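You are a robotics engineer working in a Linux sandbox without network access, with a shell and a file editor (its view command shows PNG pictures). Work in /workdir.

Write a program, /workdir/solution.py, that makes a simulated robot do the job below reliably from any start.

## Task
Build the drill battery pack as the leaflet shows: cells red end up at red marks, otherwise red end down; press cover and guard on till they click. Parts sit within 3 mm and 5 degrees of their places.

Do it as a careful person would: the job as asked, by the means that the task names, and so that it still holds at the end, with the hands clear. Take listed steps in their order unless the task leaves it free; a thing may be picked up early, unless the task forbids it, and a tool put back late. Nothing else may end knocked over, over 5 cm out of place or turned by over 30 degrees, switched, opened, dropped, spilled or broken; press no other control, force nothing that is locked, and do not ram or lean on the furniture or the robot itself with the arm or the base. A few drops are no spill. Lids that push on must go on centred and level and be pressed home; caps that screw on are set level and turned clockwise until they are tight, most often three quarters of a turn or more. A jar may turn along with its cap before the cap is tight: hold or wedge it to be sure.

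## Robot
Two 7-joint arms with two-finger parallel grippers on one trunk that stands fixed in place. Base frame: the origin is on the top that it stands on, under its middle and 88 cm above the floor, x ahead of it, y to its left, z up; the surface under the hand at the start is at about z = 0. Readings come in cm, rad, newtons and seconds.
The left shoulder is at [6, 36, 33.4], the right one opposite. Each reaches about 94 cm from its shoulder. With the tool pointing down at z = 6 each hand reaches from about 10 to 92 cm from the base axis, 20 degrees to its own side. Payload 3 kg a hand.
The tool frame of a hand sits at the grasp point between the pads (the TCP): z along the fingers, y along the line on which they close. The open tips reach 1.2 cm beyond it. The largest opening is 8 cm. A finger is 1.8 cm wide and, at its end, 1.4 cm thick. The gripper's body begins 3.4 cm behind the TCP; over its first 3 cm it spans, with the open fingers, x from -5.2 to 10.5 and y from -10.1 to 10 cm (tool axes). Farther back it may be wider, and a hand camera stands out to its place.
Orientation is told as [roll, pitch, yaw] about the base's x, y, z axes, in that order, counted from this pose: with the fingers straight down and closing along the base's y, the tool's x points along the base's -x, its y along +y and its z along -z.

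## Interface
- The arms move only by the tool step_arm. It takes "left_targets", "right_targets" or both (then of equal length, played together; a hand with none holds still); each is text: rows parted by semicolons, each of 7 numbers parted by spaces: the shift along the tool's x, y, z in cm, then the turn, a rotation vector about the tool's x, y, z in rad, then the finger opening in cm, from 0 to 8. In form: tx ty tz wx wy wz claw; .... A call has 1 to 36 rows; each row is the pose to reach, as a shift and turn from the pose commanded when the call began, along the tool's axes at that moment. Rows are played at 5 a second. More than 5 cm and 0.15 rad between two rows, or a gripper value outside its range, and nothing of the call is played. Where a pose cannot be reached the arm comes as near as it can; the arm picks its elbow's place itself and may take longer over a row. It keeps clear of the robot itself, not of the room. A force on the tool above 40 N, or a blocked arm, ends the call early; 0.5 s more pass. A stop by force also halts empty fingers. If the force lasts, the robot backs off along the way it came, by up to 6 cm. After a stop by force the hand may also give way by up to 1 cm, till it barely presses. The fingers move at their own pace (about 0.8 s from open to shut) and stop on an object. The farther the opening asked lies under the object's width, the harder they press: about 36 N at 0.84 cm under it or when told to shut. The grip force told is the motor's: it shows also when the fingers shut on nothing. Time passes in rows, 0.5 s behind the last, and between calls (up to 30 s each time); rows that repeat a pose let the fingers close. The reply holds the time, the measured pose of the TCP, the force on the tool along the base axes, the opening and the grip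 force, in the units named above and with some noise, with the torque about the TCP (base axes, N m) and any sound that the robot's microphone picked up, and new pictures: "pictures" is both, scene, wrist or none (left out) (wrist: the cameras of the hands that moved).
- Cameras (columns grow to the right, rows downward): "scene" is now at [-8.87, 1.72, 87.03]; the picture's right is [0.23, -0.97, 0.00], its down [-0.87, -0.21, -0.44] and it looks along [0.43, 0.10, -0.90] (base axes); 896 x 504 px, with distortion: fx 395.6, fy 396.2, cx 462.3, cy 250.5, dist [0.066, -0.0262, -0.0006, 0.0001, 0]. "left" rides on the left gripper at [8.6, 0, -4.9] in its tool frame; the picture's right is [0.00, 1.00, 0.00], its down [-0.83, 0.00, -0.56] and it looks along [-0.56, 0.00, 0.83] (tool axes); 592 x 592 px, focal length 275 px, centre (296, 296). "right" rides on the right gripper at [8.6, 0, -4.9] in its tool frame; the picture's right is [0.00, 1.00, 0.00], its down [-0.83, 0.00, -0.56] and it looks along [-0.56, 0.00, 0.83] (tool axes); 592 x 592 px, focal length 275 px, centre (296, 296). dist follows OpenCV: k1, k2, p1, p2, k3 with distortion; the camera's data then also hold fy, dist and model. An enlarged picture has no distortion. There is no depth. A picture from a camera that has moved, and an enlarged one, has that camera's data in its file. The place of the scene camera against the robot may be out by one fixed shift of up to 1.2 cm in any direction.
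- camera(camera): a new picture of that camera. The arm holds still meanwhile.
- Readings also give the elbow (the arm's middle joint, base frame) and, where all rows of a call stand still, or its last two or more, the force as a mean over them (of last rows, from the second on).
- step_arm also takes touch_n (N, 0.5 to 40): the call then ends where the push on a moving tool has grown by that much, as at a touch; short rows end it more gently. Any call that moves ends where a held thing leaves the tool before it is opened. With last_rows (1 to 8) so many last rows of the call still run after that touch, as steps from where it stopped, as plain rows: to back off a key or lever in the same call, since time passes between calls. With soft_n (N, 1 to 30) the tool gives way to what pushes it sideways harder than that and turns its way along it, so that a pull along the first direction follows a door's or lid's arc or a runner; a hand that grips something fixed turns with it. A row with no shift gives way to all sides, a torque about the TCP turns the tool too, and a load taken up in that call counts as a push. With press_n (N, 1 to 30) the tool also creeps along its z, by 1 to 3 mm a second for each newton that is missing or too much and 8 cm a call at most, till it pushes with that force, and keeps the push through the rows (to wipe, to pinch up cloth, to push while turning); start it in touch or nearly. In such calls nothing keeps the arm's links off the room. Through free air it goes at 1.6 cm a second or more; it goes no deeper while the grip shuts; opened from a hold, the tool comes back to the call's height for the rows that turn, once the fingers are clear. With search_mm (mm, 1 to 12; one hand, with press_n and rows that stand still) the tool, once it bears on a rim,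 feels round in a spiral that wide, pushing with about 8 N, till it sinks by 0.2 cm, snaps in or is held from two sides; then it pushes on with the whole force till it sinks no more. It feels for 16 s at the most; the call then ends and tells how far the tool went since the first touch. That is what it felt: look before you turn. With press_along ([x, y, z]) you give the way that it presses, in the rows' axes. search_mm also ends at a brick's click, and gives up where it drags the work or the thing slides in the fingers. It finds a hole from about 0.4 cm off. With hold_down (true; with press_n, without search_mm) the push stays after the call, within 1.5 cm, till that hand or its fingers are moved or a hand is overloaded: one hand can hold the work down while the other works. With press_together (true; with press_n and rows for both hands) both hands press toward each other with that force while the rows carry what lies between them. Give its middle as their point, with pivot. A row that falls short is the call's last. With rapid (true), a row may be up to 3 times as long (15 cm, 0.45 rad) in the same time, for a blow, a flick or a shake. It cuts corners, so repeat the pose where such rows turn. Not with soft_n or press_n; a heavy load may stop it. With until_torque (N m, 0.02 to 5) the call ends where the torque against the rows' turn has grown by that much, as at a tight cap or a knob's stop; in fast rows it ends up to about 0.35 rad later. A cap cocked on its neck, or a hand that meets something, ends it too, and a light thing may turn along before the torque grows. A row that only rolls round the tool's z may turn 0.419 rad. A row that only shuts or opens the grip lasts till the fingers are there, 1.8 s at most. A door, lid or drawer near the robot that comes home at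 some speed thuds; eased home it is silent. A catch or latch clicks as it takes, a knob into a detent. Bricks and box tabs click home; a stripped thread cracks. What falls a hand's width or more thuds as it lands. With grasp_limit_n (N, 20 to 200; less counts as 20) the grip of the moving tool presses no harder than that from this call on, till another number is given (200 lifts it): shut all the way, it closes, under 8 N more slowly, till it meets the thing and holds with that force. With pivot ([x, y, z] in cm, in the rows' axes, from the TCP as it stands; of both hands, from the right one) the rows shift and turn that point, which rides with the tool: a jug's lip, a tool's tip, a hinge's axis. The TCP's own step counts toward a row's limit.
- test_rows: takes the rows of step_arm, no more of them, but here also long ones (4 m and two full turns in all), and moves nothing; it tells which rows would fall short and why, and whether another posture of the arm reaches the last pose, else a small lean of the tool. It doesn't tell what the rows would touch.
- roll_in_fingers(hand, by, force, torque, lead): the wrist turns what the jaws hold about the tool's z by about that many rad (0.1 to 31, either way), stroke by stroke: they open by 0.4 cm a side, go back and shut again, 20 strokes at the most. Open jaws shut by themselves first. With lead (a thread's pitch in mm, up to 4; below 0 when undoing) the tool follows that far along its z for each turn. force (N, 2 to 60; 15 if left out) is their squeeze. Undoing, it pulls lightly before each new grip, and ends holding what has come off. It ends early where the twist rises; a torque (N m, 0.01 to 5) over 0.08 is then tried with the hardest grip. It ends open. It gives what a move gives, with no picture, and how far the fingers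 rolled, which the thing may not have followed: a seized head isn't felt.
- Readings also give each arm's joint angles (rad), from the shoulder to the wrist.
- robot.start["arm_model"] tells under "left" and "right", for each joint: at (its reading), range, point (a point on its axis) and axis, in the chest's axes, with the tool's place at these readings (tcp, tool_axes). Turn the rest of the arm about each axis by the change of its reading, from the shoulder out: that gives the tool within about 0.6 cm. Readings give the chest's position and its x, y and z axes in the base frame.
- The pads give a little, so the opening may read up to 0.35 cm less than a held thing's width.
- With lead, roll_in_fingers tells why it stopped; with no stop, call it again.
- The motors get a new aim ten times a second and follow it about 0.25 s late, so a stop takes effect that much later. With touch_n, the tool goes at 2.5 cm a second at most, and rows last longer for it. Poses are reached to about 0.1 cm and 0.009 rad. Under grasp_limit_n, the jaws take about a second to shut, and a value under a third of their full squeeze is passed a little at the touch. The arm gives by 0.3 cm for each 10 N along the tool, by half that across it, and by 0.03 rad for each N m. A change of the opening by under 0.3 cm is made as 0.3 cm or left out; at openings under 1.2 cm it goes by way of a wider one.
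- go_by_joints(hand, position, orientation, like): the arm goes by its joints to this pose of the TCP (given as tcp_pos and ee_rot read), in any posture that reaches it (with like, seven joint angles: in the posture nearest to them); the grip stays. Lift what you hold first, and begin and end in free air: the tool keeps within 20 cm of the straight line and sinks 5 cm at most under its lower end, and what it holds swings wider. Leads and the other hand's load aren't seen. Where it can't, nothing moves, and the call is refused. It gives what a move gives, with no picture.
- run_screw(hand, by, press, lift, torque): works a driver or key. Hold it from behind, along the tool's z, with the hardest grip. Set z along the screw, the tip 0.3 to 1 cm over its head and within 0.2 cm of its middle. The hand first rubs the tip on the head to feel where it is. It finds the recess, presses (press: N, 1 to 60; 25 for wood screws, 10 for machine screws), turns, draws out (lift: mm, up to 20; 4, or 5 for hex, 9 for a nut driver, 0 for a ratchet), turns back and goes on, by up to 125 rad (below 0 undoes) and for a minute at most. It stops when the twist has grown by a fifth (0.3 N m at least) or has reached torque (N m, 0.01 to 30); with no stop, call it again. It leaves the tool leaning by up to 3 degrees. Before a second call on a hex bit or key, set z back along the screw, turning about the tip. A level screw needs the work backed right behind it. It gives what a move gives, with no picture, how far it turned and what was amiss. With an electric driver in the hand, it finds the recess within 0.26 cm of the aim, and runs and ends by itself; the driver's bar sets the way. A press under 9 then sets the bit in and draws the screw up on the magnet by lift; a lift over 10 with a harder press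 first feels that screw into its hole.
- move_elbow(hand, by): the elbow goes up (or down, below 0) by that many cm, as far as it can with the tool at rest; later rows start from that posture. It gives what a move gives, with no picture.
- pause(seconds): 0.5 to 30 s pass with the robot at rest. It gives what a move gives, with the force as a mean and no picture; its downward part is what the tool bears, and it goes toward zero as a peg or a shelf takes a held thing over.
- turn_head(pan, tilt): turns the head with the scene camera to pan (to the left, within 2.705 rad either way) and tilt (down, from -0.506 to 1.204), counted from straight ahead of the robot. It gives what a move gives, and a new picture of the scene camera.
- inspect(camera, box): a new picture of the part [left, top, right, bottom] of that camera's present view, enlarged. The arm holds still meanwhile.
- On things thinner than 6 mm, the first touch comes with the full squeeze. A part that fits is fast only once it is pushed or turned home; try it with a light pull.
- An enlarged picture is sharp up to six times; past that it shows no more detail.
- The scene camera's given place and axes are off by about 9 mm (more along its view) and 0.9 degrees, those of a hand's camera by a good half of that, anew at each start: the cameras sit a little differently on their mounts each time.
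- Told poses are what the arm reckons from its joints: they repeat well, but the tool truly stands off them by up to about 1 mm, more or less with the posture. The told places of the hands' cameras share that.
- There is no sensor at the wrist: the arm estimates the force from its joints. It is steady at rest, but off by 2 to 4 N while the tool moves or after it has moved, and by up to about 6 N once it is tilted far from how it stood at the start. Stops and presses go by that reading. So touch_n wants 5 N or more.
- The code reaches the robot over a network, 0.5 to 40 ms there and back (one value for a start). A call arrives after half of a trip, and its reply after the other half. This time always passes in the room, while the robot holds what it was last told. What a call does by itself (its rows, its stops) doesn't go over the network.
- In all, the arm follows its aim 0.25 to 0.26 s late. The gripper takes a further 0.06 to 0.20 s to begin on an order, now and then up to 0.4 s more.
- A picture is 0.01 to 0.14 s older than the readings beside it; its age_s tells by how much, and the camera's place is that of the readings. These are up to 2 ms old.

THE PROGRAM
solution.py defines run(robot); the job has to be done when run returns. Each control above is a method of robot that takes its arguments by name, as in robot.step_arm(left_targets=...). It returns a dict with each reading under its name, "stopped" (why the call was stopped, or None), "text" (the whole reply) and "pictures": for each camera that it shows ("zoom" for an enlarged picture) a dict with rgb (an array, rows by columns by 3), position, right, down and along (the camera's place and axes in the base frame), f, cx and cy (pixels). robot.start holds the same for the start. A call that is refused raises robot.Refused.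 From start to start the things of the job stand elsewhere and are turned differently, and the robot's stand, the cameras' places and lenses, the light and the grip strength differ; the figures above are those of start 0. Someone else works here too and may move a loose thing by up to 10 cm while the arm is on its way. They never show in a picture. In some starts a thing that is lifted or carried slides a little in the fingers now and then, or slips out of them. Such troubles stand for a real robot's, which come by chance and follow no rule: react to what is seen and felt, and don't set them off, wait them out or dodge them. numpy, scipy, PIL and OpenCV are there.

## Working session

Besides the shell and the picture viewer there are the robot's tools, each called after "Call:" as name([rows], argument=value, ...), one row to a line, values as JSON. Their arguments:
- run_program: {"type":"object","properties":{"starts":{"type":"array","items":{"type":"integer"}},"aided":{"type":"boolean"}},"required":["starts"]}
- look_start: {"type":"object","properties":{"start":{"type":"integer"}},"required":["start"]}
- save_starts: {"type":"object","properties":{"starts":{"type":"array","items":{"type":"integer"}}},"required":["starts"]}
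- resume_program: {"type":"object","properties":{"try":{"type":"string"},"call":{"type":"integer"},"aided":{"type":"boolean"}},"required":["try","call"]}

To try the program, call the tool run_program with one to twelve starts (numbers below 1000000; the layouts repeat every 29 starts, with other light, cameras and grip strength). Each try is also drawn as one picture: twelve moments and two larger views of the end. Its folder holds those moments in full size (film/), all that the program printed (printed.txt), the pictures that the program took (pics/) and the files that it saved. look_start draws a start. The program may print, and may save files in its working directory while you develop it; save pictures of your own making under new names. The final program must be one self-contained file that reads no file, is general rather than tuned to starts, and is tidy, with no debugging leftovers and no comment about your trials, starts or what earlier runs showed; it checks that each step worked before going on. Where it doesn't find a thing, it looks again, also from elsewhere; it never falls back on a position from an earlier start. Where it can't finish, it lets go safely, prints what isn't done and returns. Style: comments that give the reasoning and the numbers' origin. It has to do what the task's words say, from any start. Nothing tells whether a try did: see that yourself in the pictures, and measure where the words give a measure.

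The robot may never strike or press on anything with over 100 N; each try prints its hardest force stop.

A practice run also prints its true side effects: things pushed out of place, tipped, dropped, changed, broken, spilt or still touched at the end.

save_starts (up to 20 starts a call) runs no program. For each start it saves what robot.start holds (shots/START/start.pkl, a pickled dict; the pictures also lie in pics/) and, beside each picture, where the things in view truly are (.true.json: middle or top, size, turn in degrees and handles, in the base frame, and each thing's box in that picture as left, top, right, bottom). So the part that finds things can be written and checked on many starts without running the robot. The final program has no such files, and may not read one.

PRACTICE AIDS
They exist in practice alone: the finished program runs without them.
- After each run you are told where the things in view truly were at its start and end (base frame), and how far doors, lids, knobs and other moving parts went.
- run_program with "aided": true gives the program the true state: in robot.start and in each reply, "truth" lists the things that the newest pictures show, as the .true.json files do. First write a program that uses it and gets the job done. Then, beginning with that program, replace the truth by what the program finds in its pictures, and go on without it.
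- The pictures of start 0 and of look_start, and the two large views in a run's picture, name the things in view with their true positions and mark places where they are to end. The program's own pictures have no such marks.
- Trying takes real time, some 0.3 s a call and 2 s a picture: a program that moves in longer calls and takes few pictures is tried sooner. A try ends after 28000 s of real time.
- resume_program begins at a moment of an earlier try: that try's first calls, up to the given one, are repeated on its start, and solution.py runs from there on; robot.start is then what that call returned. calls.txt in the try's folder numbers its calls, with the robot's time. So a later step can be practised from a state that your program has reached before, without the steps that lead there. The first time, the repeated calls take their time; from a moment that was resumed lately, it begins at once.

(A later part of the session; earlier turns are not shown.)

```bash
cd /workdir && cat src/c_scene.py
```

```text
# ---------------------------------------------------------------- finding the parts

CORNER, EXTENT = np.array([4.0, -46.0]), np.array([70.0, 116.0])    # the stretch of bench that the arms work on
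COUNTS = {'cover': 1, 'plate': 1, 'guard': 1, 'cell': 10}
VOXEL = 0.3
HOLLOW = 1.1
# The turns with which a part can rest flat, each as well as its flipped twin.
RESTS = {'cell': [(0, 0, 0), (PI / 2, 0, 0)], 'guard': [(0, 0, 0), (PI / 2, 0, 0), (0, PI / 2, 0)],
         'plate': [(0, 0, 0)], 'cover': [(0, 0, 0)]}
RESTING = [0.5, 0.5, 0.03, 0.004, 0.004, 0.15]      # the spread of a fit in which a part may only slide and turn on its ground


class Part:
    def __init__(self, kind, frame):
        self.kind, self.frame = kind, frame

    @property
    def upright(self):
        return abs(self.frame[2, 2]) > 0.97


def probes(kind, grow):
    """A few rings of points round a part's main body, this far outside its walls."""
    _, half, radius, low, high, _ = SHAPES[kind][0]
    heights = np.linspace(low + 0.2 * (high - low), high - 0.1, 2 if high - low < 2 else 3)
    return np.concatenate([rounded_box((0, 0), np.add(half, grow), max(radius + grow, 0), z, '', 0.6 * half[1])[0]
                           for z in heights])


def middle(kind):
    """The middle of a part's main body, in its frame."""
    return shift(z=np.mean(SHAPES[kind][0][3:5]))


def colour_volume(masks):
    """For each spot up to 9 over the bench, the share of the views whose masks hold it."""
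    shape = tuple(int(n) for n in EXTENT / VOXEL)
    images = {view: np.dstack([mask * view.open_part(), view.open_part()]) for view, mask in masks.items()}
    sums = np.stack([sum(view.to_grid(image, CORNER, VOXEL, shape, z) for view, image in images.items())
                     for z in np.arange(0, 9, VOXEL)], axis=2)
    return sums[..., 0] / np.maximum(sums[..., 1], 2)   # one view alone proves nothing


def contrast(masks, bodies, width):
    """For a batch of convex point sets, how much more of the views' masks lies this far inside their silhouettes than outside."""
    ways, total = np.array([way[:2, 0] for way in spun(np.eye(4), 12)]).T, 0
    for view, mask in masks.items():
        spots = view.project(bodies)
        corners = np.take_along_axis(spots, (spots @ ways).argmax(1)[..., None], 1)
        outline = np.concatenate([corners, (corners + np.roll(corners, 1, 1)) / 2], 1)
        out = unit(outline - outline.mean(1, keepdims=True)) * width * view.focal / length(view.frame[:3, 3] - bodies[0, 0])
        total += (sample(mask, outline - out) - 0.7 * sample(mask, outline + out)).mean(1)
    return total


def shown(views, points, colour):
    """The share of these points that have the colour, in the views that hold them."""
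    values = [sample(view.layer(colour), view.project(points))[view.shows(view.project(points))] for view in views]
    return np.concatenate(values + [[0]]).mean()


def ring(radius, z):
    return rounded_box((0, 0), (radius, radius), radius, z, '')[0]


def flipped(kind, frame):
    return frame @ middle(kind) @ turn(x=PI) @ inverse(middle(kind))


def redness(views, frame):
    """How red the end of a cell looks that its z points to."""
    return shown(views, apply(frame, ring(0.85, CELL_HALF - 0.3)), 'red')


def hollowness(views, frame):
    """How much brighter than its middle the rim of the guard's underside looks, or None if no view shows that side."""
    rim, within = (apply(frame, rounded_box((0, 0), np.subtract(GUARD_HALF, inset), 0.1, 0, '')[0]) for inset in (0.15, 0.6))
    ratios = [np.median(view.colours(view.project(rim))[:, 0]) / np.median(view.colours(view.project(within))[:, 0] + 1)
              for view in views if unit(view.frame[:3, 3] - frame[:3, 3]) @ frame[:3, 2] < -0.35]
    return np.median(ratios) if ratios else None


def right_way(views, kind, frame):
    """A pose or its flipped twin, as the pictures tell: a cell's z points to its red end, the guard's to its closed side."""
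    upper, lower = sorted((frame, flipped(kind, frame)), key=lambda each: -each[2, 2])
    if kind == 'cell':                                  # of a standing cell only the upper end is sure to show
        return upper if redness(views, upper) > (0.4 if upper[2, 2] > 0.7 else redness(views, lower)) else lower
    if kind == 'guard':
        return max((upper, lower), key=lambda each: hollowness(views, each) or HOLLOW)
    return upper


def bare_wood(view, on_board, bench, board):
    """Where a picture shows the bench or the board, given their hues.

    Shade, glare and warm sunlight only scale a hue: the bench's by 0.75 to 2.1. Paper stays under 0.7.
    """
    hue = view.hue()

    def like(reference, low, high):
        scale = hue @ reference / (reference @ reference)
        return (scale > low) & (scale < high) & (np.linalg.norm(hue - scale[..., None] * reference, axis=2) < 0.06)

    return like(bench, 0.72, 2.1) | on_board & like(board, 0.7, 1.22)


class Scene:
    """What is known of the bench: the case, the loose parts, and a height map of all other things."""

    GRAIN = 0.15
    LEVELS = np.r_[0.25:10:0.25, 10:18.1:1]             # close together where the hand passes
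    TALL = 33.0                                         # taken for what reaches the top level

    def __init__(self, case):
        self.case, self.parts = case, []
        self.packed = {}                                # the parts that are in the pack, by step
        self.shape = tuple(int(n) for n in EXTENT / self.GRAIN)
        self.places = CORNER + self.GRAIN * np.indices(self.shape).transpose(1, 2, 0)
        self.free = np.tile(self.inside(BOARD, self.places), (len(self.LEVELS), 1, 1))    # the board holds only the job
        self.hues, self.others = None, None

    def inside(self, fitting, places, margin=0.0):
        (x0, x1), (y0, y1), _ = fitting
        x, y = np.moveaxis((np.asarray(places)[..., :2] - self.case[:2, 3]) @ self.case[:2, :2], -1, 0)
        return (x > x0 - margin) & (x < x1 + margin) & (y > y0 - margin) & (y < y1 + margin)

    def floor(self, part):
        """The height under which a part's outline is hidden: cells stand in the tray's pockets."""
        return TRAY[2] + 0.4 if part.kind == 'cell' and part.upright and self.inside(TRAY, part.frame[:3, 3]) else -9

    def guess_pose(self, masks, kind, place, rest):
        """A rough pose for a part near a place, by a random search that narrows round by round.

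        It rests flat in the given way, or with no rest given, anyhow and at any height.
        """
        random, prism, count = np.random.default_rng(0), SHAPES[kind][0], 200 if rest else 1000
        size, body = prism[1][0], apply(inverse(middle(kind)), hull_points(prism, np.eye(4))[::3])
        turns = spins((0, 0, 1), random.uniform(-PI, PI, count)) * Rotation.from_rotvec(np.resize(rest or RESTS[kind], (count, 3)))
        places = place + random.normal(size=(count, 3)) * 0.3 * size
        frames = np.tile(np.eye(4), (count, 1, 1))
        # Standing or leaning, a cell may be down in a pocket.
        grounds = [BOARD] + [CASE] * bool(rest) + [TRAY] * bool(rest and (kind != 'cell' or any(rest)))
        for noise in (0.6, 0.45, 0.3, 0.2, 0.15, 0.1):
            jolts = random.normal(size=(2, count, 3)) * noise
            turns = Rotation.from_rotvec(jolts[0] / size * (not rest, not rest, 1)) * turns
            frames[:, :3, :3], frames[:, :3, 3] = turns.as_matrix(), places + jolts[1]
            bodies = apply_all(frames, body)
            gaps = (bodies[..., 2] - np.max([ground[2] * self.inside(ground, bodies, -0.3) for ground in grounds], 0)).min(1)
            frames[:, 2, 3] -= gaps if rest else np.minimum(gaps, 0)
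            scores = contrast(masks, apply_all(frames, body), noise + 0.1)
            scores[np.linalg.norm(frames[:, :2, 3] - place[:2], axis=1) > 0.6 * size + 1] = 0   # that would be a neighbour
            best = np.resize(np.argsort(-scores)[:count // 15], count)
            turns, places = turns[best], frames[best, :3, 3]
        return frames[best[0]] @ inverse(middle(kind))

    def settle(self, masks, kind, place):
        """Fits a part near a place. Returns the pose and the share of its outline that was found.

        A guess may be turned by a half or a quarter. Resting flat is preferred to leaning.
        """
        masks = {view: mask for view, mask in masks.items() if view.shows(view.project(place))}
        views, best = list(masks), (None, -1)
        for rest in RESTS[kind] + [None]:
            if best[1] > (0.7 if rest else 0.78):
                continue
            needed = best[1] + 0.1 * (not rest)
            guess = right_way(views, kind, self.guess_pose(masks, kind, place, rest))
            for start in [guess] if kind == 'cell' else [guess, guess @ turn(z=PI / 2 if kind == 'guard' else PI)]:
                frame, share = fit_part(views, kind, start, RESTING if rest else [0.8] * 3 + [0.3] * 3,
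                                        (0.7, 0.5, 0.35, 0.2, 0.12), floor=self.floor(Part(kind, start)))
                if share > max(needed, best[1]):
                    best = frame, share
        return (right_way(views, kind, best[0]), best[1]) if kind == 'guard' else best

    def refit(self, view, part):
        """Fits a known part to one close view; what rests flat keeps its height."""
        flat = abs(part.frame[2, :3]).max() > 0.9998 or part.kind == 'cell' and abs(part.frame[2, 2]) < 0.02
        spread = RESTING if flat else [0.4, 0.4, 0.12, 0.04, 0.04, 0.1]
        return fit_part([view], part.kind, part.frame, spread, (0.6, 0.3, 0.15, 0.1), floor=self.floor(part))

    def find(self, views, kind, count):
        """Adds up to count parts of this kind that the views show, the surest first."""
        if count <= 0:
            return
        # A part is a small lump of its colour. Larger things of that colour fill its surroundings too.
        _, size, _, _, _, colour = SHAPES[kind][0]
        marks = apply(self.case, block((-7, 7), (-1.1, 1.1), (0, 0), 20))       # their red and white are no cell's
        masks = {view: np.where(view.region(marks) * (kind == 'cell'), view.layer('green'), view.layer(colour)) for view in views}
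        volume = colour_volume(masks)
        lumps = (ndimage.uniform_filter(volume, (int(1.4 * size[1] / VOXEL),) * 2 + (5,))
                 - 0.8 * ndimage.uniform_filter(volume, int((2 * size[0] + 2.4) / VOXEL)))
        places = np.moveaxis(np.indices(volume.shape, np.float32), 0, -1) * VOXEL + np.float32((*CORNER, 0))

        def explain(frame):
            body = skin(kind, 0.8)
            lumps[(abs(apply(inverse(frame), places) - (body.max(0) + body.min(0)) / 2) < np.ptp(body, axis=0) / 2 + 0.6).all(-1)] = 0

        known, fits = [part.frame for part in [*self.parts, *self.packed.values()] if part.kind == kind], []
        for frame in known:
            explain(frame)
        for _ in range(count + 12):
            if lumps.max() < 0.3 or sum(share > 0.7 for _, share in fits) == count:
                break
            place = places.reshape(-1, 3)[lumps.argmax()]
            lumps[np.linalg.norm((places - place) * (1, 1, 0.5), axis=-1) < size[1] + 0.3] = 0
            if kind == 'cell' and shown(views, place + probes(kind, 0) - (0, 0, 1.5), 'green') < 0.02:
                continue
            frame, share = self.settle(masks, kind, place)
            if kind == 'cell' and not (redness(views, frame) > 0.3 if frame[2, 2] > -0.7 else
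                                       shown(views, apply(frame, ring(0.4, -CELL_HALF)), 'grey') > 0.4):
                continue                                # it shows neither its red end nor the contact on the other
            # Wrong guesses score about 0.3 and right ones 0.8, or less where something hides them.
            if share > (0.45 if kind == 'cell' else 0.6) and all(length(frame[:3, 3] - other[:3, 3]) > 1.9 for other in known):
                fits.append((frame, share))
                known.append(frame)
                explain(frame)
        self.parts += [Part(kind, frame) for frame, _ in sorted(fits, key=lambda fit: -fit[1])[:count]]

    def carve(self, views):
        """Marks as free all the air that a camera has looked through, onto bare wood or a known part."""
        board = apply(at_height(self.case, BOARD_TOP), block(*BOARD[:2], (0, 0), 1))
        around = apply(at_height(self.case, 0), block(*np.add(BOARD[:2], (-6, 6)), (0, 0), 1))
        if self.hues is None:                           # most of the board, and of the strip round it, is bare
            self.hues = [np.median(np.concatenate([sample(view.hue(), view.project(spots))[view.shows(view.project(spots))]
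                                                   for view in views]), axis=0)
                         for spots in (around[~self.inside(BOARD, around, 1)], board[~self.inside(TRAY, board)])]
        for view in views:
            clear = bare_wood(view, view.region(board) > 0, *self.hues)
            for part in self.parts:
                for prism in SHAPES[part.kind]:
                    clear |= (view.region(hull_points(prism, part.frame)) > 0) & (view.layer(prism[5]) > 0.3)
            # The majority decides: specks and seams are no things, and blurred edges are no wood.
            clear = cv2.medianBlur(np.uint8(clear), 5) * np.uint8(view.open_part())
            for z, free in zip(self.LEVELS, self.free):
                free |= view.to_grid(clear, CORNER, self.GRAIN, self.shape, z) > 0
        tops = np.r_[self.TALL, self.LEVELS[:0:-1]]     # by the highest level that is filled, counted from above
        heights = np.where(self.free.all(0), 0, tops[np.argmin(self.free[::-1], axis=0)])
        # Nor are needles. What is left grows by one more grain, as blur lets each view carve a little too much.
        self.others = cv2.dilate(cv2.erode(np.float32(heights), np.ones((5, 5))), np.ones((7, 7)))


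@lru_cache(maxsize=None)
def skin(kind, gap):
    """Points all over a part's faces, about gap apart."""
    rings = []
    for x, half, radius, low, high, _ in SHAPES[kind]:
        walls = [(0, z) for z in np.linspace(low, high, int((high - low) / gap) + 2)]
        for inset, z in walls + list(product(np.arange(0, min(half), gap), (low, high))):
            rings.append(rounded_box((x, 0), np.subtract(half, inset), max(radius - inset, 0), z, '', gap)[0])
    return np.concatenate(rings)


def finger_points(opening):
    """Points on the pads and on the links that slant outward behind them, in the tool frame."""
    slant = block((-1, 1), (1.4, 1.4), (-3.4, -0.5), 0.7)
    slant[:, 1] -= 0.55 * (slant[:, 2] + 0.5)
    one = np.r_[block((-0.9, 0.9), (0, 1.4), (-0.9, TIP), 0.7), slant] + (0, opening / 2, 0)
    return np.r_[one, one * (1, -1, 1)]


# The rest of the hand, measured in the other hand's pictures and by touch: the body's underside
# and walls, the box on its back, the camera on its bracket, and the flange.
HAND_POINTS = np.concatenate(
    [block((-1.9, 1.9), (-10.1, 10.1), (-3.4, -3.4), 0.8)]
    + [block((x, x), (-10.1, 10.1), (z, z), 1.0) for half, z in ((2.4, -5), (3.2, -8), (3.2, -10)) for x in (-half, half)]
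    + [block((-5.2, -2), (-1.6, 1.6), (-4.4, -4.4), 0.8), block((-5.2, -5.2), (-1.6, 1.6), (-8, -4.4), 0.8),
       apply(pose(CAMERA_PLACE, CAMERA_AXES), block((-1.05, 1.05), (-1.05, 1.05), (-2.9, -0.7), 0.8)),
       block((3, 8), (0, 0), (-6, -6))]
    + [rounded_box((0, 0), (r, r), r, z, '', 1.5)[0] for r, z in ((4.5, -10.3), (8, -12.5), (8, -15))])


class Chart:
    """The heights of everything on the bench, widened by a few margins.

    Nothing counts as open underneath, so a pose that is clear can be reached straight from above.
    """

    MARGINS = (0.15, 0.3, 0.6, 1.2, 2.1)

    def __init__(self, scene, lifted=()):
        self.grain, heights = scene.GRAIN, scene.others.copy()
        for fitting in (BOARD, TRAY, JIG):
            heights = np.maximum(heights, np.float32(fitting[2] * scene.inside(fitting, scene.places)))
        self.shape = heights.shape
        for part in [Part('case', scene.case), *scene.packed.values(), *(part for part in scene.parts if part not in lifted)]:
            points = apply(part.frame, skin(part.kind, 0.1))
            np.maximum.at(heights.reshape(-1), self.index(points), np.float32(points[:, 2]))
        self.layers = []
        for more in np.diff(self.MARGINS, prepend=0):
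            size = 2 * int(round(more / self.grain)) + 1
            heights = cv2.dilate(heights, cv2.getStructuringElement(cv2.MORPH_ELLIPSE, (size, size)))
            self.layers.append(heights.reshape(-1))

    def index(self, points):
        cells = np.int32((points[..., :2] - CORNER) / self.grain + 0.5)
        return np.clip(cells[..., 0], 0, self.shape[0] - 1) * self.shape[1] + np.clip(cells[..., 1], 0, self.shape[1] - 1)

    def room(self, points, headroom=0.8):
        """How many of the margins each set of points keeps: sideways, and times headroom upward."""
        index = self.index(points)
        return sum((points[..., 2] - layer[index]).min(-1) > 0.1 + headroom * margin
                   for layer, margin in zip(self.layers, self.MARGINS))
```

```bash
cd /workdir && cat src/d_arm.py src/e_plan.py
```

```text
# ---------------------------------------------------------------- the arms

LINK_SKIN = 6.5 * unit(block((-1, 1), (-1, 1), (-1, -0.01), 0.7))   # the links are about 13 cm thick
HAND_TOP = np.array([(0, 0, -20.7)])                # where the last axis passes the wrist, in the tool frame


def hanging(tool):
    return tool[..., 2, 2] < -0.6


def angle_about(axis, start, end):
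    """The angle about an axis from one direction to another."""
    return np.arctan2(np.cross(start, end) @ axis, (start * end).sum(-1) - (start @ axis) * (end @ axis))


def two_turns(outer, inner, start, end, flip):
    """The angles about two square axes that bring start to end; flip picks one of two answers."""
    a, b = end @ outer, start @ inner
    c = flip * np.sqrt((end ** 2).sum(-1) - a ** 2 - b ** 2)
    halfway = a[..., None] * outer + np.asarray(b)[..., None] * inner + c[..., None] * np.cross(outer, inner)
    return angle_about(outer, halfway, end), angle_about(inner, start, halfway)


class Arm:
    """One arm: its kinematics, its moves and its camera."""

    def __init__(self, robot, side):
        self.robot, self.side, self.camera = robot, side, Camera()
        model = robot.start['arm_model'][side]
        chest = pose(robot.start['chest position'], np.array(robot.start['chest axes']).T)
        self.rest, (self.low, self.high) = np.array(model['at']), np.array(model['range']).T
        self.pivots, self.axes = apply(chest, model['point']), unit(np.array(model['axis']) @ chest[:3, :3].T)
        self.rest_tool = chest @ pose(model['tcp'], Rotation.from_matrix(np.array(model['tool_axes']).T).as_matrix())
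        self.flange = apply(inverse(self.rest_tool), self.pivots[6])    # in the tool frame
        self.clicks = 0                                 # how many the microphone has heard in this arm's moves
        self.note(robot.start)
        self.aim, self.grip = self.tool, 8.0
        self.load = self.hold = self.first_hold = None  # the part in the fingers, how they hold it and how they took it
        self.case, self.parked = None, False            # the case's pose as this arm has measured it

    def note(self, reply):
        side = self.side
        self.tool = pose(reply[side + '_tcp_pos'], Rotation.from_euler('xyz', reply[side + '_ee_rot']).as_matrix() @ DOWN)
        self.joints, self.opening = np.array(reply[side + '_joint angles']), reply[side + '_opening']
        self.reply = reply
        self.clicks += any(line.startswith('heard') and ('snap' in line or 'click' in line) for line in reply['text'].split('\n'))

    # -- kinematics

    def forward(self, joints):
        """Tool poses, joint pivots and joint axes for a batch of postures."""
        count = len(joints)
        spin, move = np.tile(np.eye(3), (count, 1, 1)), np.zeros((count, 3))
        pivots, axes = np.zeros((count, 7, 3)), np.zeros((count, 7, 3))
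        for k, (pivot, axis) in enumerate(zip(self.pivots, self.axes)):
            pivots[:, k], axes[:, k] = spin @ pivot + move, spin @ axis
            spin = spin @ Rotation.from_rotvec(np.outer(joints[:, k] - self.rest[k], axis)).as_matrix()
            move = pivots[:, k] - spin @ pivot
        tools = np.tile(np.eye(4), (count, 1, 1))
        tools[:, :3, :3], tools[:, :3, 3] = spin @ self.rest_tool[:3, :3], spin @ self.rest_tool[:3, 3] + move
        return tools, pivots, axes

    def postures(self, goal):
        """All postures that reach a pose, in closed form, for every 0.04 rad of the last joint.

        Axes 1 to 3 meet in the shoulder and axes 5 and 6 in the wrist. So the distance between
        the two gives joint 4, the shoulder's bearing from the hand gives 5 and 6, and the turn
        that is left gives 1 to 3.
        """
        axes, (shoulder, elbow, wrist, flange) = self.axes, self.pivots[[0, 3, 4, 6]]
        change = goal @ inverse(self.rest_tool)
        q7 = np.tile(np.arange(self.low[6], self.high[6], 0.04) - self.rest[6], 4)
        flips = np.repeat([[1, 1], [1, -1], [-1, 1], [-1, -1]], len(q7) // 4, axis=0).T
        seen = spins(axes[6], q7).apply(apply(inverse(change), shoulder) - flange) + flange - wrist
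        upper, lower = shoulder - elbow, wrist - elbow
        with np.errstate(invalid='ignore'):             # NaN marks what is out of reach
            bend = np.arccos((upper @ upper + lower @ lower - (seen ** 2).sum(1)) / (2 * length(upper) * length(lower)))
            now = angle_about(axes[3], upper, lower) % (2 * PI)
            q4 = 2 * PI - bend - now
            q5, q6 = two_turns(axes[4], axes[5], seen, spins(axes[3], -q4).apply(upper) - lower, flips[0])
            left = Rotation.from_matrix(change[:3, :3]) * (
                spins(axes[3], q4) * spins(axes[4], q5) * spins(axes[5], q6) * spins(axes[6], q7)).inv()
            q1, q2 = two_turns(axes[0], axes[1], axes[2], left.apply(axes[2]), flips[1])
            q3 = angle_about(axes[2], axes[1], ((spins(axes[0], q1) * spins(axes[1], q2)).inv() * left).apply(axes[1]))
            joints = (np.c_[q1, q2, q3, q4, q5, q6, q7] + self.rest - self.low) % (2 * PI) + self.low
            joints = joints[((joints > self.low + 0.04) & (joints < self.high - 0.04)).all(1)]
        # With the upper arm twisted round, swings go wide. With the wrist twisted round beyond a
        # hanging hand, the robot would soon meet its own body.
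        return joints[(abs(joints[:, 2]) < 2.1) & ((abs(joints[:, 4]) < 1.6) | ~hanging(goal))]

    def strain(self, joints):
        """How far postures are from easy ones.

        Easy means elbow up, not stretched out, and 0.3 rad of room to every stop, for closer to
        a stop the arm starts to swing its elbow on its own.
        """
        _, q2, q3, q4, q5, _, _ = joints.T
        crowded = np.maximum(0.3 - np.minimum(self.high - joints, joints - self.low), 0)
        return ((1.5 * np.sin(q2) * np.sin(q3)) ** 2 + (0.8 * q3) ** 2 + (0.4 * q5) ** 2
                + (5 * np.maximum(1.1 - q4, 0)) ** 2 + ((8 * crowded) ** 2).sum(-1))

    def crowding(self, tools):
        """The costs of poses of the tool near an arm's base, where the robot keeps the hand off.

        By test_rows, the top of a hanging hand stays 29 from the axis of its own base and the rest
        of it 10. From the other base the forearm stays 22.5 and the hand 12. Each bound costs about 4.
        """
        own, other = self.pivots[0, :2], self.pivots[0, :2] * (1, -1)
        hand, top = apply_all(tools, HAND_POINTS)[..., :2], apply_all(tools, HAND_TOP)[..., :2]
        forearm = own + np.linspace(0.7, 1, 7)[:, None] * (top - own)
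        gaps = np.array([np.linalg.norm(points - base, axis=2).min(1)
                         for points, base in ((top, own), (hand, own), (forearm, other), (hand, other))]).T
        costs = np.maximum(2 - (gaps - (29, 10, 22.5, 12)) / (1.5, 0.75, 1, 1), 0) ** 2
        return costs.sum(1) * hanging(tools)

    def porch(self, tool):
        """A low pose moved out to 24 from the nearer base, where the hand can rise past that arm's shoulder."""
        away = (tool[:3, 3] - abs(self.pivots[0]) * (1, np.sign(tool[1, 3]), 1)) * (1, 1, 0)
        return shift(*unit(away) * max(24 - length(away), 0)) @ tool if tool[2, 3] < 24 else tool

    def posture(self, goal, near=None, chart=None):
        """The easiest posture for a pose, near a given one and clear of what the chart shows, or None."""
        choice = self.postures(goal)
        choice = choice[np.argsort(self.strain(choice) + (0 if near is None else 3 * ((choice - near) ** 2).sum(1)))[:30]]
        if chart and len(choice):
            choice = choice[chart.room(self.link_points(choice)) > 1]
        return choice[0] if len(choice) else None

    def link_points(self, joints):
        """Points under and beside the wrist and the forearm, for a batch of postures."""
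        _, pivots, axes = self.forward(joints)
        elbow, wrist, flange = pivots[:, 3], pivots[:, 4], pivots[:, 6]
        middles = [flange, wrist, wrist + 6 * axes[:, 5], wrist - 6 * axes[:, 5]] + [wrist + k * (elbow - wrist) for k in (0.25, 0.5)]
        return (np.stack(middles, 1)[:, :, None] + LINK_SKIN).reshape(len(joints), -1, 3)

    # -- moves

    def rows(self, goals, pace, hold=0):
        """Rows along straight lines through the goals, pace cm a row at most."""
        poses, last = [], self.aim
        for goal in goals:
            way = between(last, goal)
            count = max(1, int(np.ceil(max(length(way[:3]) / pace, length(way[3:]) / 0.13))))
            poses += [last @ step(way * (k + 1) / count) for k in range(count)]
            last = goal
        return poses + [last] * hold

    def text(self, poses):
        return {self.side + '_targets': ';'.join(' '.join('%.4f' % v for v in (*between(self.aim, row), self.grip))
                                                 for row in poses)}

    def can_glide(self, *goals):
        return 'fall short' not in self.robot.test_rows(**self.text(goals))['text']

    def glide(self, *goals, pace=3.0, hold=0, **options):
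        """Straight moves. Returns whether the tool got there without a stop."""
        poses = self.rows(goals, pace, hold)
        for first in range(0, len(poses), 36):
            part = poses[first:first + 36]
            self.note(self.robot.step_arm(**self.text(part), **options))
            arrived = not self.reply['stopped'] and 'out of reach' not in self.reply['text']
            # Rows count from the commanded pose, which is only known while the tool follows it.
            lag = between(part[-1], self.tool)
            self.aim = part[-1] if arrived and length(lag[:3]) < 0.2 and length(lag[3:]) < 0.015 else self.tool
            if not arrived:
                return False
        return True

    def push(self, force, rows, **options):
        """Presses straight down for so many rows."""
        self.note(self.robot.step_arm(**self.text([self.aim] * rows), press_n=force,
                                      press_along=(-self.aim[2, :3]).tolist(), **options))
        self.aim = self.tool

        self.grip = opening
        self.glide(self.aim, hold=1)

    def raise_elbow(self):
        self.note(self.robot.move_elbow(hand=self.side, by=30))
        self.aim = self.tool

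    def swing(self, goal, joints):
        """A move by joints. Returns whether the tool got there, or None if the robot refused the move."""
        axes = goal[:3, :3] @ DOWN
        yaw = heading(axes)
        level = turn(z=-yaw)[:3, :3] @ axes
        angles = np.arctan2(-level[1, 2], level[1, 1]), np.arctan2(-level[2, 0], level[0, 0]), yaw
        try:
            self.note(self.robot.go_by_joints(hand=self.side, position=goal[:3, 3].tolist(), like=joints.tolist(),
                                              orientation=[float(angle) for angle in angles]))
        except self.robot.Refused:
            return None
        arrived = length(between(goal, self.tool)[:3]) < 0.3 and not self.reply['stopped']
        self.aim = goal if arrived else self.tool
        return arrived

    def look(self, points=None):
        """A picture: the whole view, or enlarged to just hold these points."""
        if points is None:
            picture = self.robot.camera(camera=self.side)['pictures'][self.side]
        else:
            whole = self.robot.start['pictures'][self.side]
            size = whole['rgb'].shape[0]
            spots = View(whole, self.tool, self.opening, self.camera).project(points)
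            half = int(np.clip(np.ptp(spots, axis=0).max() / 2 + 5, size / 8, size / 2))
            x, y = np.clip((spots.min(0) + spots.max(0)) / 2, half, size - half).astype(int).tolist()
            picture = self.robot.inspect(camera=self.side, box=[x - half, y - half, x + half, y + half])['pictures']['zoom']
        return self.view(picture)

    def view(self, picture):
        # The camera's told axes have more digits than the tool's, so they give the tool's turn.
        axes = Rotation.from_matrix(np.array([picture['right'], picture['down'], picture['along']]).T).as_matrix()
        return View(picture, pose(self.tool[:3, 3], axes @ CAMERA_AXES.T), self.opening, self.camera)


# ---------------------------------------------------------------- planning

# A way to hold a part: its pose in the tool frame, its width between the pads, how much wider the
# fingers open to take it, and a cost.
Hold = namedtuple('Hold', 'frame width gap cost')
Hold.opening = property(lambda hold: min(hold.width + hold.gap, 8))
# A pose of one arm for taking or leaving a part.
Stand = namedtuple('Stand', 'cost arm hold tool joints')
NOWHERE = Stand(np.inf, None, None, None, None)
# Which part to move, and the stands at which that begins and ends.
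Route = namedtuple('Route', 'cost part pick place')

CELL_GRIP = 2.2                     # room for the fingertips along a cell: half its length, and less than stands out of a pocket
# Gaps. With the narrow one a finger fits between the two rows of cells, the loose one spans the
# guard's diagonal, and the full one opens the hand all the way.
NARROW, WIDE, LOOSE, FULL = 0.6, 1.4, 2.6, 8
PITCHES = (0, 0.25, -0.25, -0.35, 0.45, -0.45, -0.53, 0.65, 0.75)
# Costs for keeping none, one, two, ... of the chart's margins.
FINGER_COSTS = np.array([np.inf, 1.5, 0.6, 0.1, 0, 0])
HAND_COSTS = np.array([np.inf, 8, 3, 1, 0.3, 0])
HANDOVER_COST, DETOUR_COST, WORST_COST = 2.5, 3, 30
# A finger that pushes a part starts this far short of it. A shove moves it by once or twice the width of the box on the hand.
RUN_UP, SHOVES = 0.5, (3.5, 7.0)


def tip_depth(pitch):
    """How far the fingertips' lowest edge lies under the TCP, with 0.25 to spare."""
    return TIP * np.cos(pitch) + 0.9 * abs(np.sin(pitch)) + 0.25


def cell_hold(red_free, lean=0.0, offset=0.0, grip=CELL_GRIP):
    """A cell held by one end; the other end leans this far from the tool's z, away from the camera."""
    frame = turn(y=-lean) @ shift(offset, 0, CELL_HALF - grip + tip_depth(lean)) @ turn(x=0 if red_free else PI)
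    return Hold(frame, 2 * CELL_R, WIDE, 0.0)


def holds(part):
    """The ways to hold a part as it lies. Leaning gains reach and room; a deep grip outlasts a slide."""
    if part.kind == 'cell' and part.upright:
        ways = [cell_hold(part.frame[2, 2] < 0, lean)._replace(cost=4 * lean ** 2 + 2 * (lean < 0))
                for lean in (0, 0.25, -0.2, 0.45, 0.65)]
    elif part.kind == 'cell':
        ways = [cell_hold(red_free, PI / 2 - pitch, tip_depth(pitch) - CELL_R + rise, grip)
                ._replace(cost=2 * pitch ** 2 + 4 * rise + 2 * abs(CELL_GRIP - grip))
                for pitch, rise, grip, red_free in product((0, 0.15, 0.25, 0.32, 0.36, 0.4, 0.44, 0.6, 0.8), (0, 0.3, 0.5),
                                                           (2.6, CELL_GRIP, 1.9, 1.6), (False, True))]
    else:
        x, half, _, low, high, _ = SHAPES[part.kind][-1]    # the tower, the chimney or the guard itself
        rises = (0, 0.35, 0.6) if part.kind == 'guard' else (0,)
        ways = [Hold(inverse(tool_pose((x, 0, max(high - 2, low + tip_depth(pitch)) + rise), quarter * PI / 2, pitch)),
                     2 * half[1 - quarter % 2], WIDE, 4 * pitch ** 2 + 4 * rise)
                for pitch, rise, quarter in product(PITCHES, rises, range(4))]
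    extra = {NARROW: 3, LOOSE: 3, FULL: 4} if part.kind == 'guard' or part.kind == 'cell' and not part.upright else {NARROW: 3}
    return ways + [way._replace(gap=gap, cost=way.cost + cost) for gap, cost in extra.items() for way in ways]


def alike(part, hold):
    """The poses as which a part can be taken from above with this hold, and their costs.

    A cell looks the same in many. And fingers that are wide apart may come down askew or off to
    one side, where the hand has more room, since they turn and sweep a light part as they close.
    """
    ways = [(part.frame, 0)]
    if part.kind == 'cell' and part.upright:
        ways = [(frame, 0) for frame in spun(part.frame, 24)]
    elif part.kind == 'cell':
        level = part.frame @ turn(z=np.arctan2(-part.frame[2, 1], -part.frame[2, 0]))   # its x points down
        yaws = (0.2, -0.2, 0.4, -0.4) if hold.gap == LOOSE else (0, 0.08, -0.08, 0.16, -0.16) if hold.gap == FULL else (0,)
        ways = [(level @ turn(x=yaw) @ turn(z=roll), 6 * yaw ** 2) for yaw in yaws for roll in (0, 0.08, -0.08)]
    elif part.kind == 'guard' and hold.gap >= LOOSE:    # far askew, it would jam on two corners and spring out later
        level = shift(*apply(part.frame, (0, 0, GUARD_TOP / 2))) @ shift(z=-GUARD_TOP / 2)
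        ways = [(level @ turn(z=heading(part.frame) + yaw), 24 * yaw ** 2) for yaw in np.linspace(-0.6, 0.6, 13)]
    if hold.gap == FULL:
        aside = ((hold.opening - hold.width) / 2 - RUN_UP) * hold.frame[1, :3]          # along the tool's y
        ways = [(frame @ shift(*share * aside), cost) for frame, cost in ways for share in (0.6, -0.6, 1, -1)]
    return zip(*ways)


def stand_costs(tools, opening, chart):
    """The costs of poses of the tool for coming close to things."""
    return (FINGER_COSTS[chart.room(apply_all(tools, finger_points(opening)), 0)]
            + HAND_COSTS[chart.room(apply_all(tools, HAND_POINTS))])


def headroom(points, height, chart):
    """How many of the chart's margins stay clear straight above these points, from a height on."""
    return chart.room(np.maximum(points, (-np.inf, -np.inf, height)), 0)


def sidestep(tool, hold, kind, chart):
    """The level shift that takes a part, just raised, from under whatever hangs over it or the shut fingers."""
    load, hand = apply(tool @ hold.frame, skin(kind, 0.8)), apply(tool, HAND_POINTS)
    held = np.r_[load, apply(tool, finger_points(hold.width))]
    best, most = np.zeros(3), (headroom(held, load[:, 2].max(), chart), np.inf)
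    for distance, way in product((1.2, 2.4, 3.6), spun(np.eye(4), 16)) if most[0] < 3 else ():
        move = distance * way[:3, 0]
        rooms = chart.room(held + move, 0), chart.room(hand + np.linspace(0, move, 7)[1:, None], 0).min()
        if (min(rooms), max(rooms)) > most:
            best, most = move, (min(rooms), max(rooms))
    return best


def best_stand(arm, hold, frames, opening, chart, limit=WORST_COST, avoid=(), extras=0):
    """The cheapest clear and reachable pose with the held part at one of the frames, which may cost extras.

    Room is quick to look up and postures are slow to find, so the search goes in the order of
    room and ends where no later pose can gain 0.4 on the best one.
    """
    tools = np.reshape(frames, (-1, 4, 4)) @ inverse(hold.frame)
    span = np.linalg.norm(apply_all(tools, arm.flange[None])[:, 0] - arm.pivots[0], axis=1)
    possible = (span < 86) & (tools[:, 2, 2] < 0.9)     # stretched out, the arm spans 86 to its flange
    tools, span = tools[possible], span[possible]
    if not len(tools):
        return NOWHERE
    costs = (stand_costs(tools, opening, chart) + arm.crowding(tools) + np.broadcast_to(extras, possible.shape)[possible]
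             + 4 * np.maximum(tools[:, 2, 2], 0)                                # pointing up, the wrist hangs low
             + 0.1 * (1 - tools[:, :3, 0] @ arm.aim[:3, 0]))                    # a short turn is quicker
    for side, tried in avoid:                           # after a failure, another turn of the hand, and then the other arm
        if side == arm.side:
            costs += 5 * (np.linalg.norm((tools - tried) * (5, 5, 5, 1), axis=(1, 2)) < 2.5)
            costs += 2 * (np.linalg.norm(tools[:, :3, 3] - tried[:3, 3], axis=1) < 4)
    best = NOWHERE
    for k in np.argsort(costs + 0.01 * abs(span - 50)):
        if costs[k] + 0.4 > min(best.cost, limit):
            break
        joints = arm.posture(tools[k], chart=chart)
        if joints is None:
            continue
        # Close to the shoulder, the way straight up can be harder on the arm than the pose itself.
        line = [joints]
        for rise, tool in ((7, tools[k]), (14, tools[k]), (25, arm.porch(tools[k]))) if span[k] < 35 else ():
            line.append(None if line[-1] is None else arm.posture(shift(z=rise) @ tool, line[-1]))
        cost = costs[k] + (np.inf if line[-1] is None else arm.strain(np.array(line)).max())
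        if cost < min(best.cost, limit):
            best = Stand(cost, arm, hold, tools[k], joints)
    return best


def other_end(hold):
    """How the second hand holds a cell that it has taken by the free end, with 0.4 between the hands' fingertips."""
    way = np.sign(hold.frame[:3, 2] @ hold.frame[:3, 3])
    tips = way * apply(inverse(hold.frame), [(-0.9, 0, TIP), (0.9, 0, TIP)])[:, 2]
    return cell_hold(way < 0, grip=min(CELL_GRIP, CELL_HALF - tips.max() - 0.15))


def best_route(arms, scene, parts, goals, avoid, limit=WORST_COST, exact=True):
    """The cheapest route of one of the parts to one of the goals, or None.

    If the two stands are of different arms, the part is a cell and changes hands in between.
    """
    chart, best, places = Chart(scene), None, {}

    def place_for(arm, hold):
        key = arm.side, hold.frame.round(3).tobytes()
        if key not in places:
            places[key] = best_stand(arm, hold, goals, hold.width + NARROW / 2, chart)
        return places[key]

    def serves(part, hold):
        # The guard is too small to show its lean in the fingers, so for the pack it is taken level and square.
        return not exact or part.kind != 'guard' or part.frame[2, 2] > 0.997 and hold.gap < LOOSE

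    parts = sorted(parts, key=lambda part: length(part.frame[:2, 3] - scene.case[:2, 3]))
    options = [(hold.cost + HANDOVER_COST * (giver is not taker), part, hold, giver, taker)
               for part in parts for hold in holds(part) for giver, taker in product(arms, arms)
               if serves(part, hold) and (giver is taker or part.kind == 'cell')]
    for cost, part, hold, giver, taker in sorted(options, key=lambda option: option[0]):
        if cost + 0.4 > limit:
            break
        place = place_for(taker, hold if giver is taker else other_end(hold))
        cost += place.cost
        if cost + 0.4 < limit:
            frames, extras = alike(part, hold)
            pick = best_stand(giver, hold, frames, hold.opening, chart, limit - cost, avoid, np.array(extras))
            if pick.arm:
                limit = cost + pick.cost
                best = Route(limit, part, pick, place)
    return best


def shoves(arms, scene, part, avoid):
    """The stands from which one finger of the open hand can push a part aside, each with the way it goes.

    The hand is then off to one side, and higher than in a grip, the more so as it rolls onto that
    finger. So it keeps clear of what hangs over the part.
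    """
    if part.kind == 'guard':
        ways = spun(shift(*apply(part.frame, (0, 0, GUARD_TOP / 2))) @ turn(z=heading(scene.case)), 12)
    elif part.kind == 'cell' and not part.upright:      # it rolls across its axis
        ways = spun(shift(*part.frame[:3, 3]) @ turn(z=np.arctan2(part.frame[1, 2], part.frame[0, 2])), 2)
    else:
        return []
    chart, found = Chart(scene, [part]), []
    for way in ways:                                    # the push goes along its y
        body = apply(inverse(way) @ part.frame, skin(part.kind, 0.8))
        # The fingertip's lowest corner pushes, best low down and at the part's middle. A finger's
        # face lies 4 from the hand's middle, and its back 5.4.
        options = list(product((0, 0.8, -0.8), (-0.5, -0.15, 0.2), ((4, 0), (4, 0.3), (-5.4, 0)), (0, PI), PITCHES))
        tools = np.array([way @ shift(x, body[:, 1].min() - RUN_UP, z) @ turn(x=roll) @ tool_pose((0, face, 0), yaw, pitch)
                          @ shift(0.9 * np.sign(pitch), 0, -TIP) for x, z, (face, roll), yaw, pitch in options])
        costs, worst = np.array([0.5 * abs(x) + z + 0.5 + 2 * roll for x, z, (_, roll), _, _ in options]), 0
        for distance in np.arange(0, RUN_UP + max(SHOVES) + 0.1, 0.5):
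            moved = shift(*distance * way[:3, 1])
            worst = np.maximum(worst, stand_costs(moved @ tools, 8, chart))
            if distance - RUN_UP in SHOVES and chart.room(apply(moved @ way, 0.5 * body), 0):     # the part needs room too
                easy = tools[costs + worst < (costs + worst).min() + 0.5]
                stand = min((best_stand(arm, Hold(np.eye(4), 8, 0, 0), easy, 8, chart, avoid=avoid) for arm in arms),
                            key=lambda each: each.cost)
                if stand.arm:
                    found.append((stand._replace(cost=max(stand.cost, (costs + worst).min())), (distance - RUN_UP) * way[:3, 1]))
    return found


def meetings(giver, taker, chart):
    """Pairs of stands, the easiest first, at which the taker has the free end of the giver's cell."""
    hold = other_end(giver.hold)
    body = cKDTree(apply(inverse(giver.hold.frame), HAND_POINTS))
    rolls = [roll for roll in (0, PI)                   # the fingers stay parallel and the hands 1.5 cm apart
             if body.query(apply(turn(z=roll) @ inverse(hold.frame), HAND_POINTS))[0].min() > 1.5]
    # The cell's free end points across to the taker's side, midway between the two arms.
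    across = np.sign(taker.pivots[0, 1]) * np.sign(giver.hold.frame[:3, 2] @ giver.hold.frame[:3, 3])
    found = []
    for slope, slant, (x, z) in product((0, 0.5, -0.5), (0, 0.5, -0.5), ((38, 30), (34, 32))):
        if sum(give.cost + take.cost < 2.5 for give, take in found) > 3:
            break
        for frame in spun(shift(x, 0, z) @ turn(z=slant) @ turn(x=slope - across * PI / 2), 8):
            give = best_stand(giver, giver.hold, [frame], 4, chart, 5)
            if give.arm:
                take = best_stand(taker, hold, [frame @ turn(z=roll) for roll in rolls], 4, chart, 5)
                if take.arm:
                    found.append((give, take))
    return sorted(found, key=lambda pair: pair[0].cost + pair[1].cost)


def free_spots(arms, scene, part, lying=False):
    """Poses for a part on level wood, where a hand can take it again, turned this way or that."""
    chart = Chart(scene, [part])
    grid = apply(at_height(scene.case, 0), block((-40, 44), (-6, 22), (0, 0), 1.5))
    axes = turn(z=heading(scene.case))
    half = np.add(SHAPES[part.kind][0][1], 0.5 if part.kind in ('plate', 'cover') else 1.3)
    plan = grid[:, None] + apply(axes, block((-half[0], half[0]), (-half[1], half[1]), (0.3, 0.3), 0.8))
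    on_board = scene.inside(BOARD, plan)
    grid[:, 2] = BOARD_TOP * on_board.any(1)
    plan[..., 2] += grid[:, 2:]
    grid = grid[(chart.room(plan, 0) > 1) & (on_board.all(1) == on_board.any(1))]
    turns = [np.array([shift(*spot) for spot in grid]) @ way @ tool_pose((0, 0, tip_depth(0))) for way in spun(axes, 4)]
    costs = np.minimum([stand_costs(tools, 5, chart) + np.min([arm.crowding(tools) for arm in arms], 0) for tools in turns], 3)
    costs = 3 * costs.min(0) + costs.sum(0) + np.linalg.norm(grid[:, :2] - (36, 5), axis=1) / 15    # midway between the arms
    spots = []
    for spot in grid[np.argsort(costs)]:
        if len(spots) < 4 and all(length(spot - other) > 5 for other in spots):
            spots.append(spot)
    if part.kind == 'cell':
        rests = [shift(z=CELL_HALF), shift(z=CELL_HALF) @ turn(x=PI)] + [shift(z=CELL_R) @ turn(y=PI / 2)] * lying
        return [frame @ rest for spot in spots for frame in spun(shift(*spot), 8) for rest in rests]
    return [frame for spot in spots for frame in spun(shift(*spot) @ axes, 4 if part.kind == 'guard' else 2)]
```

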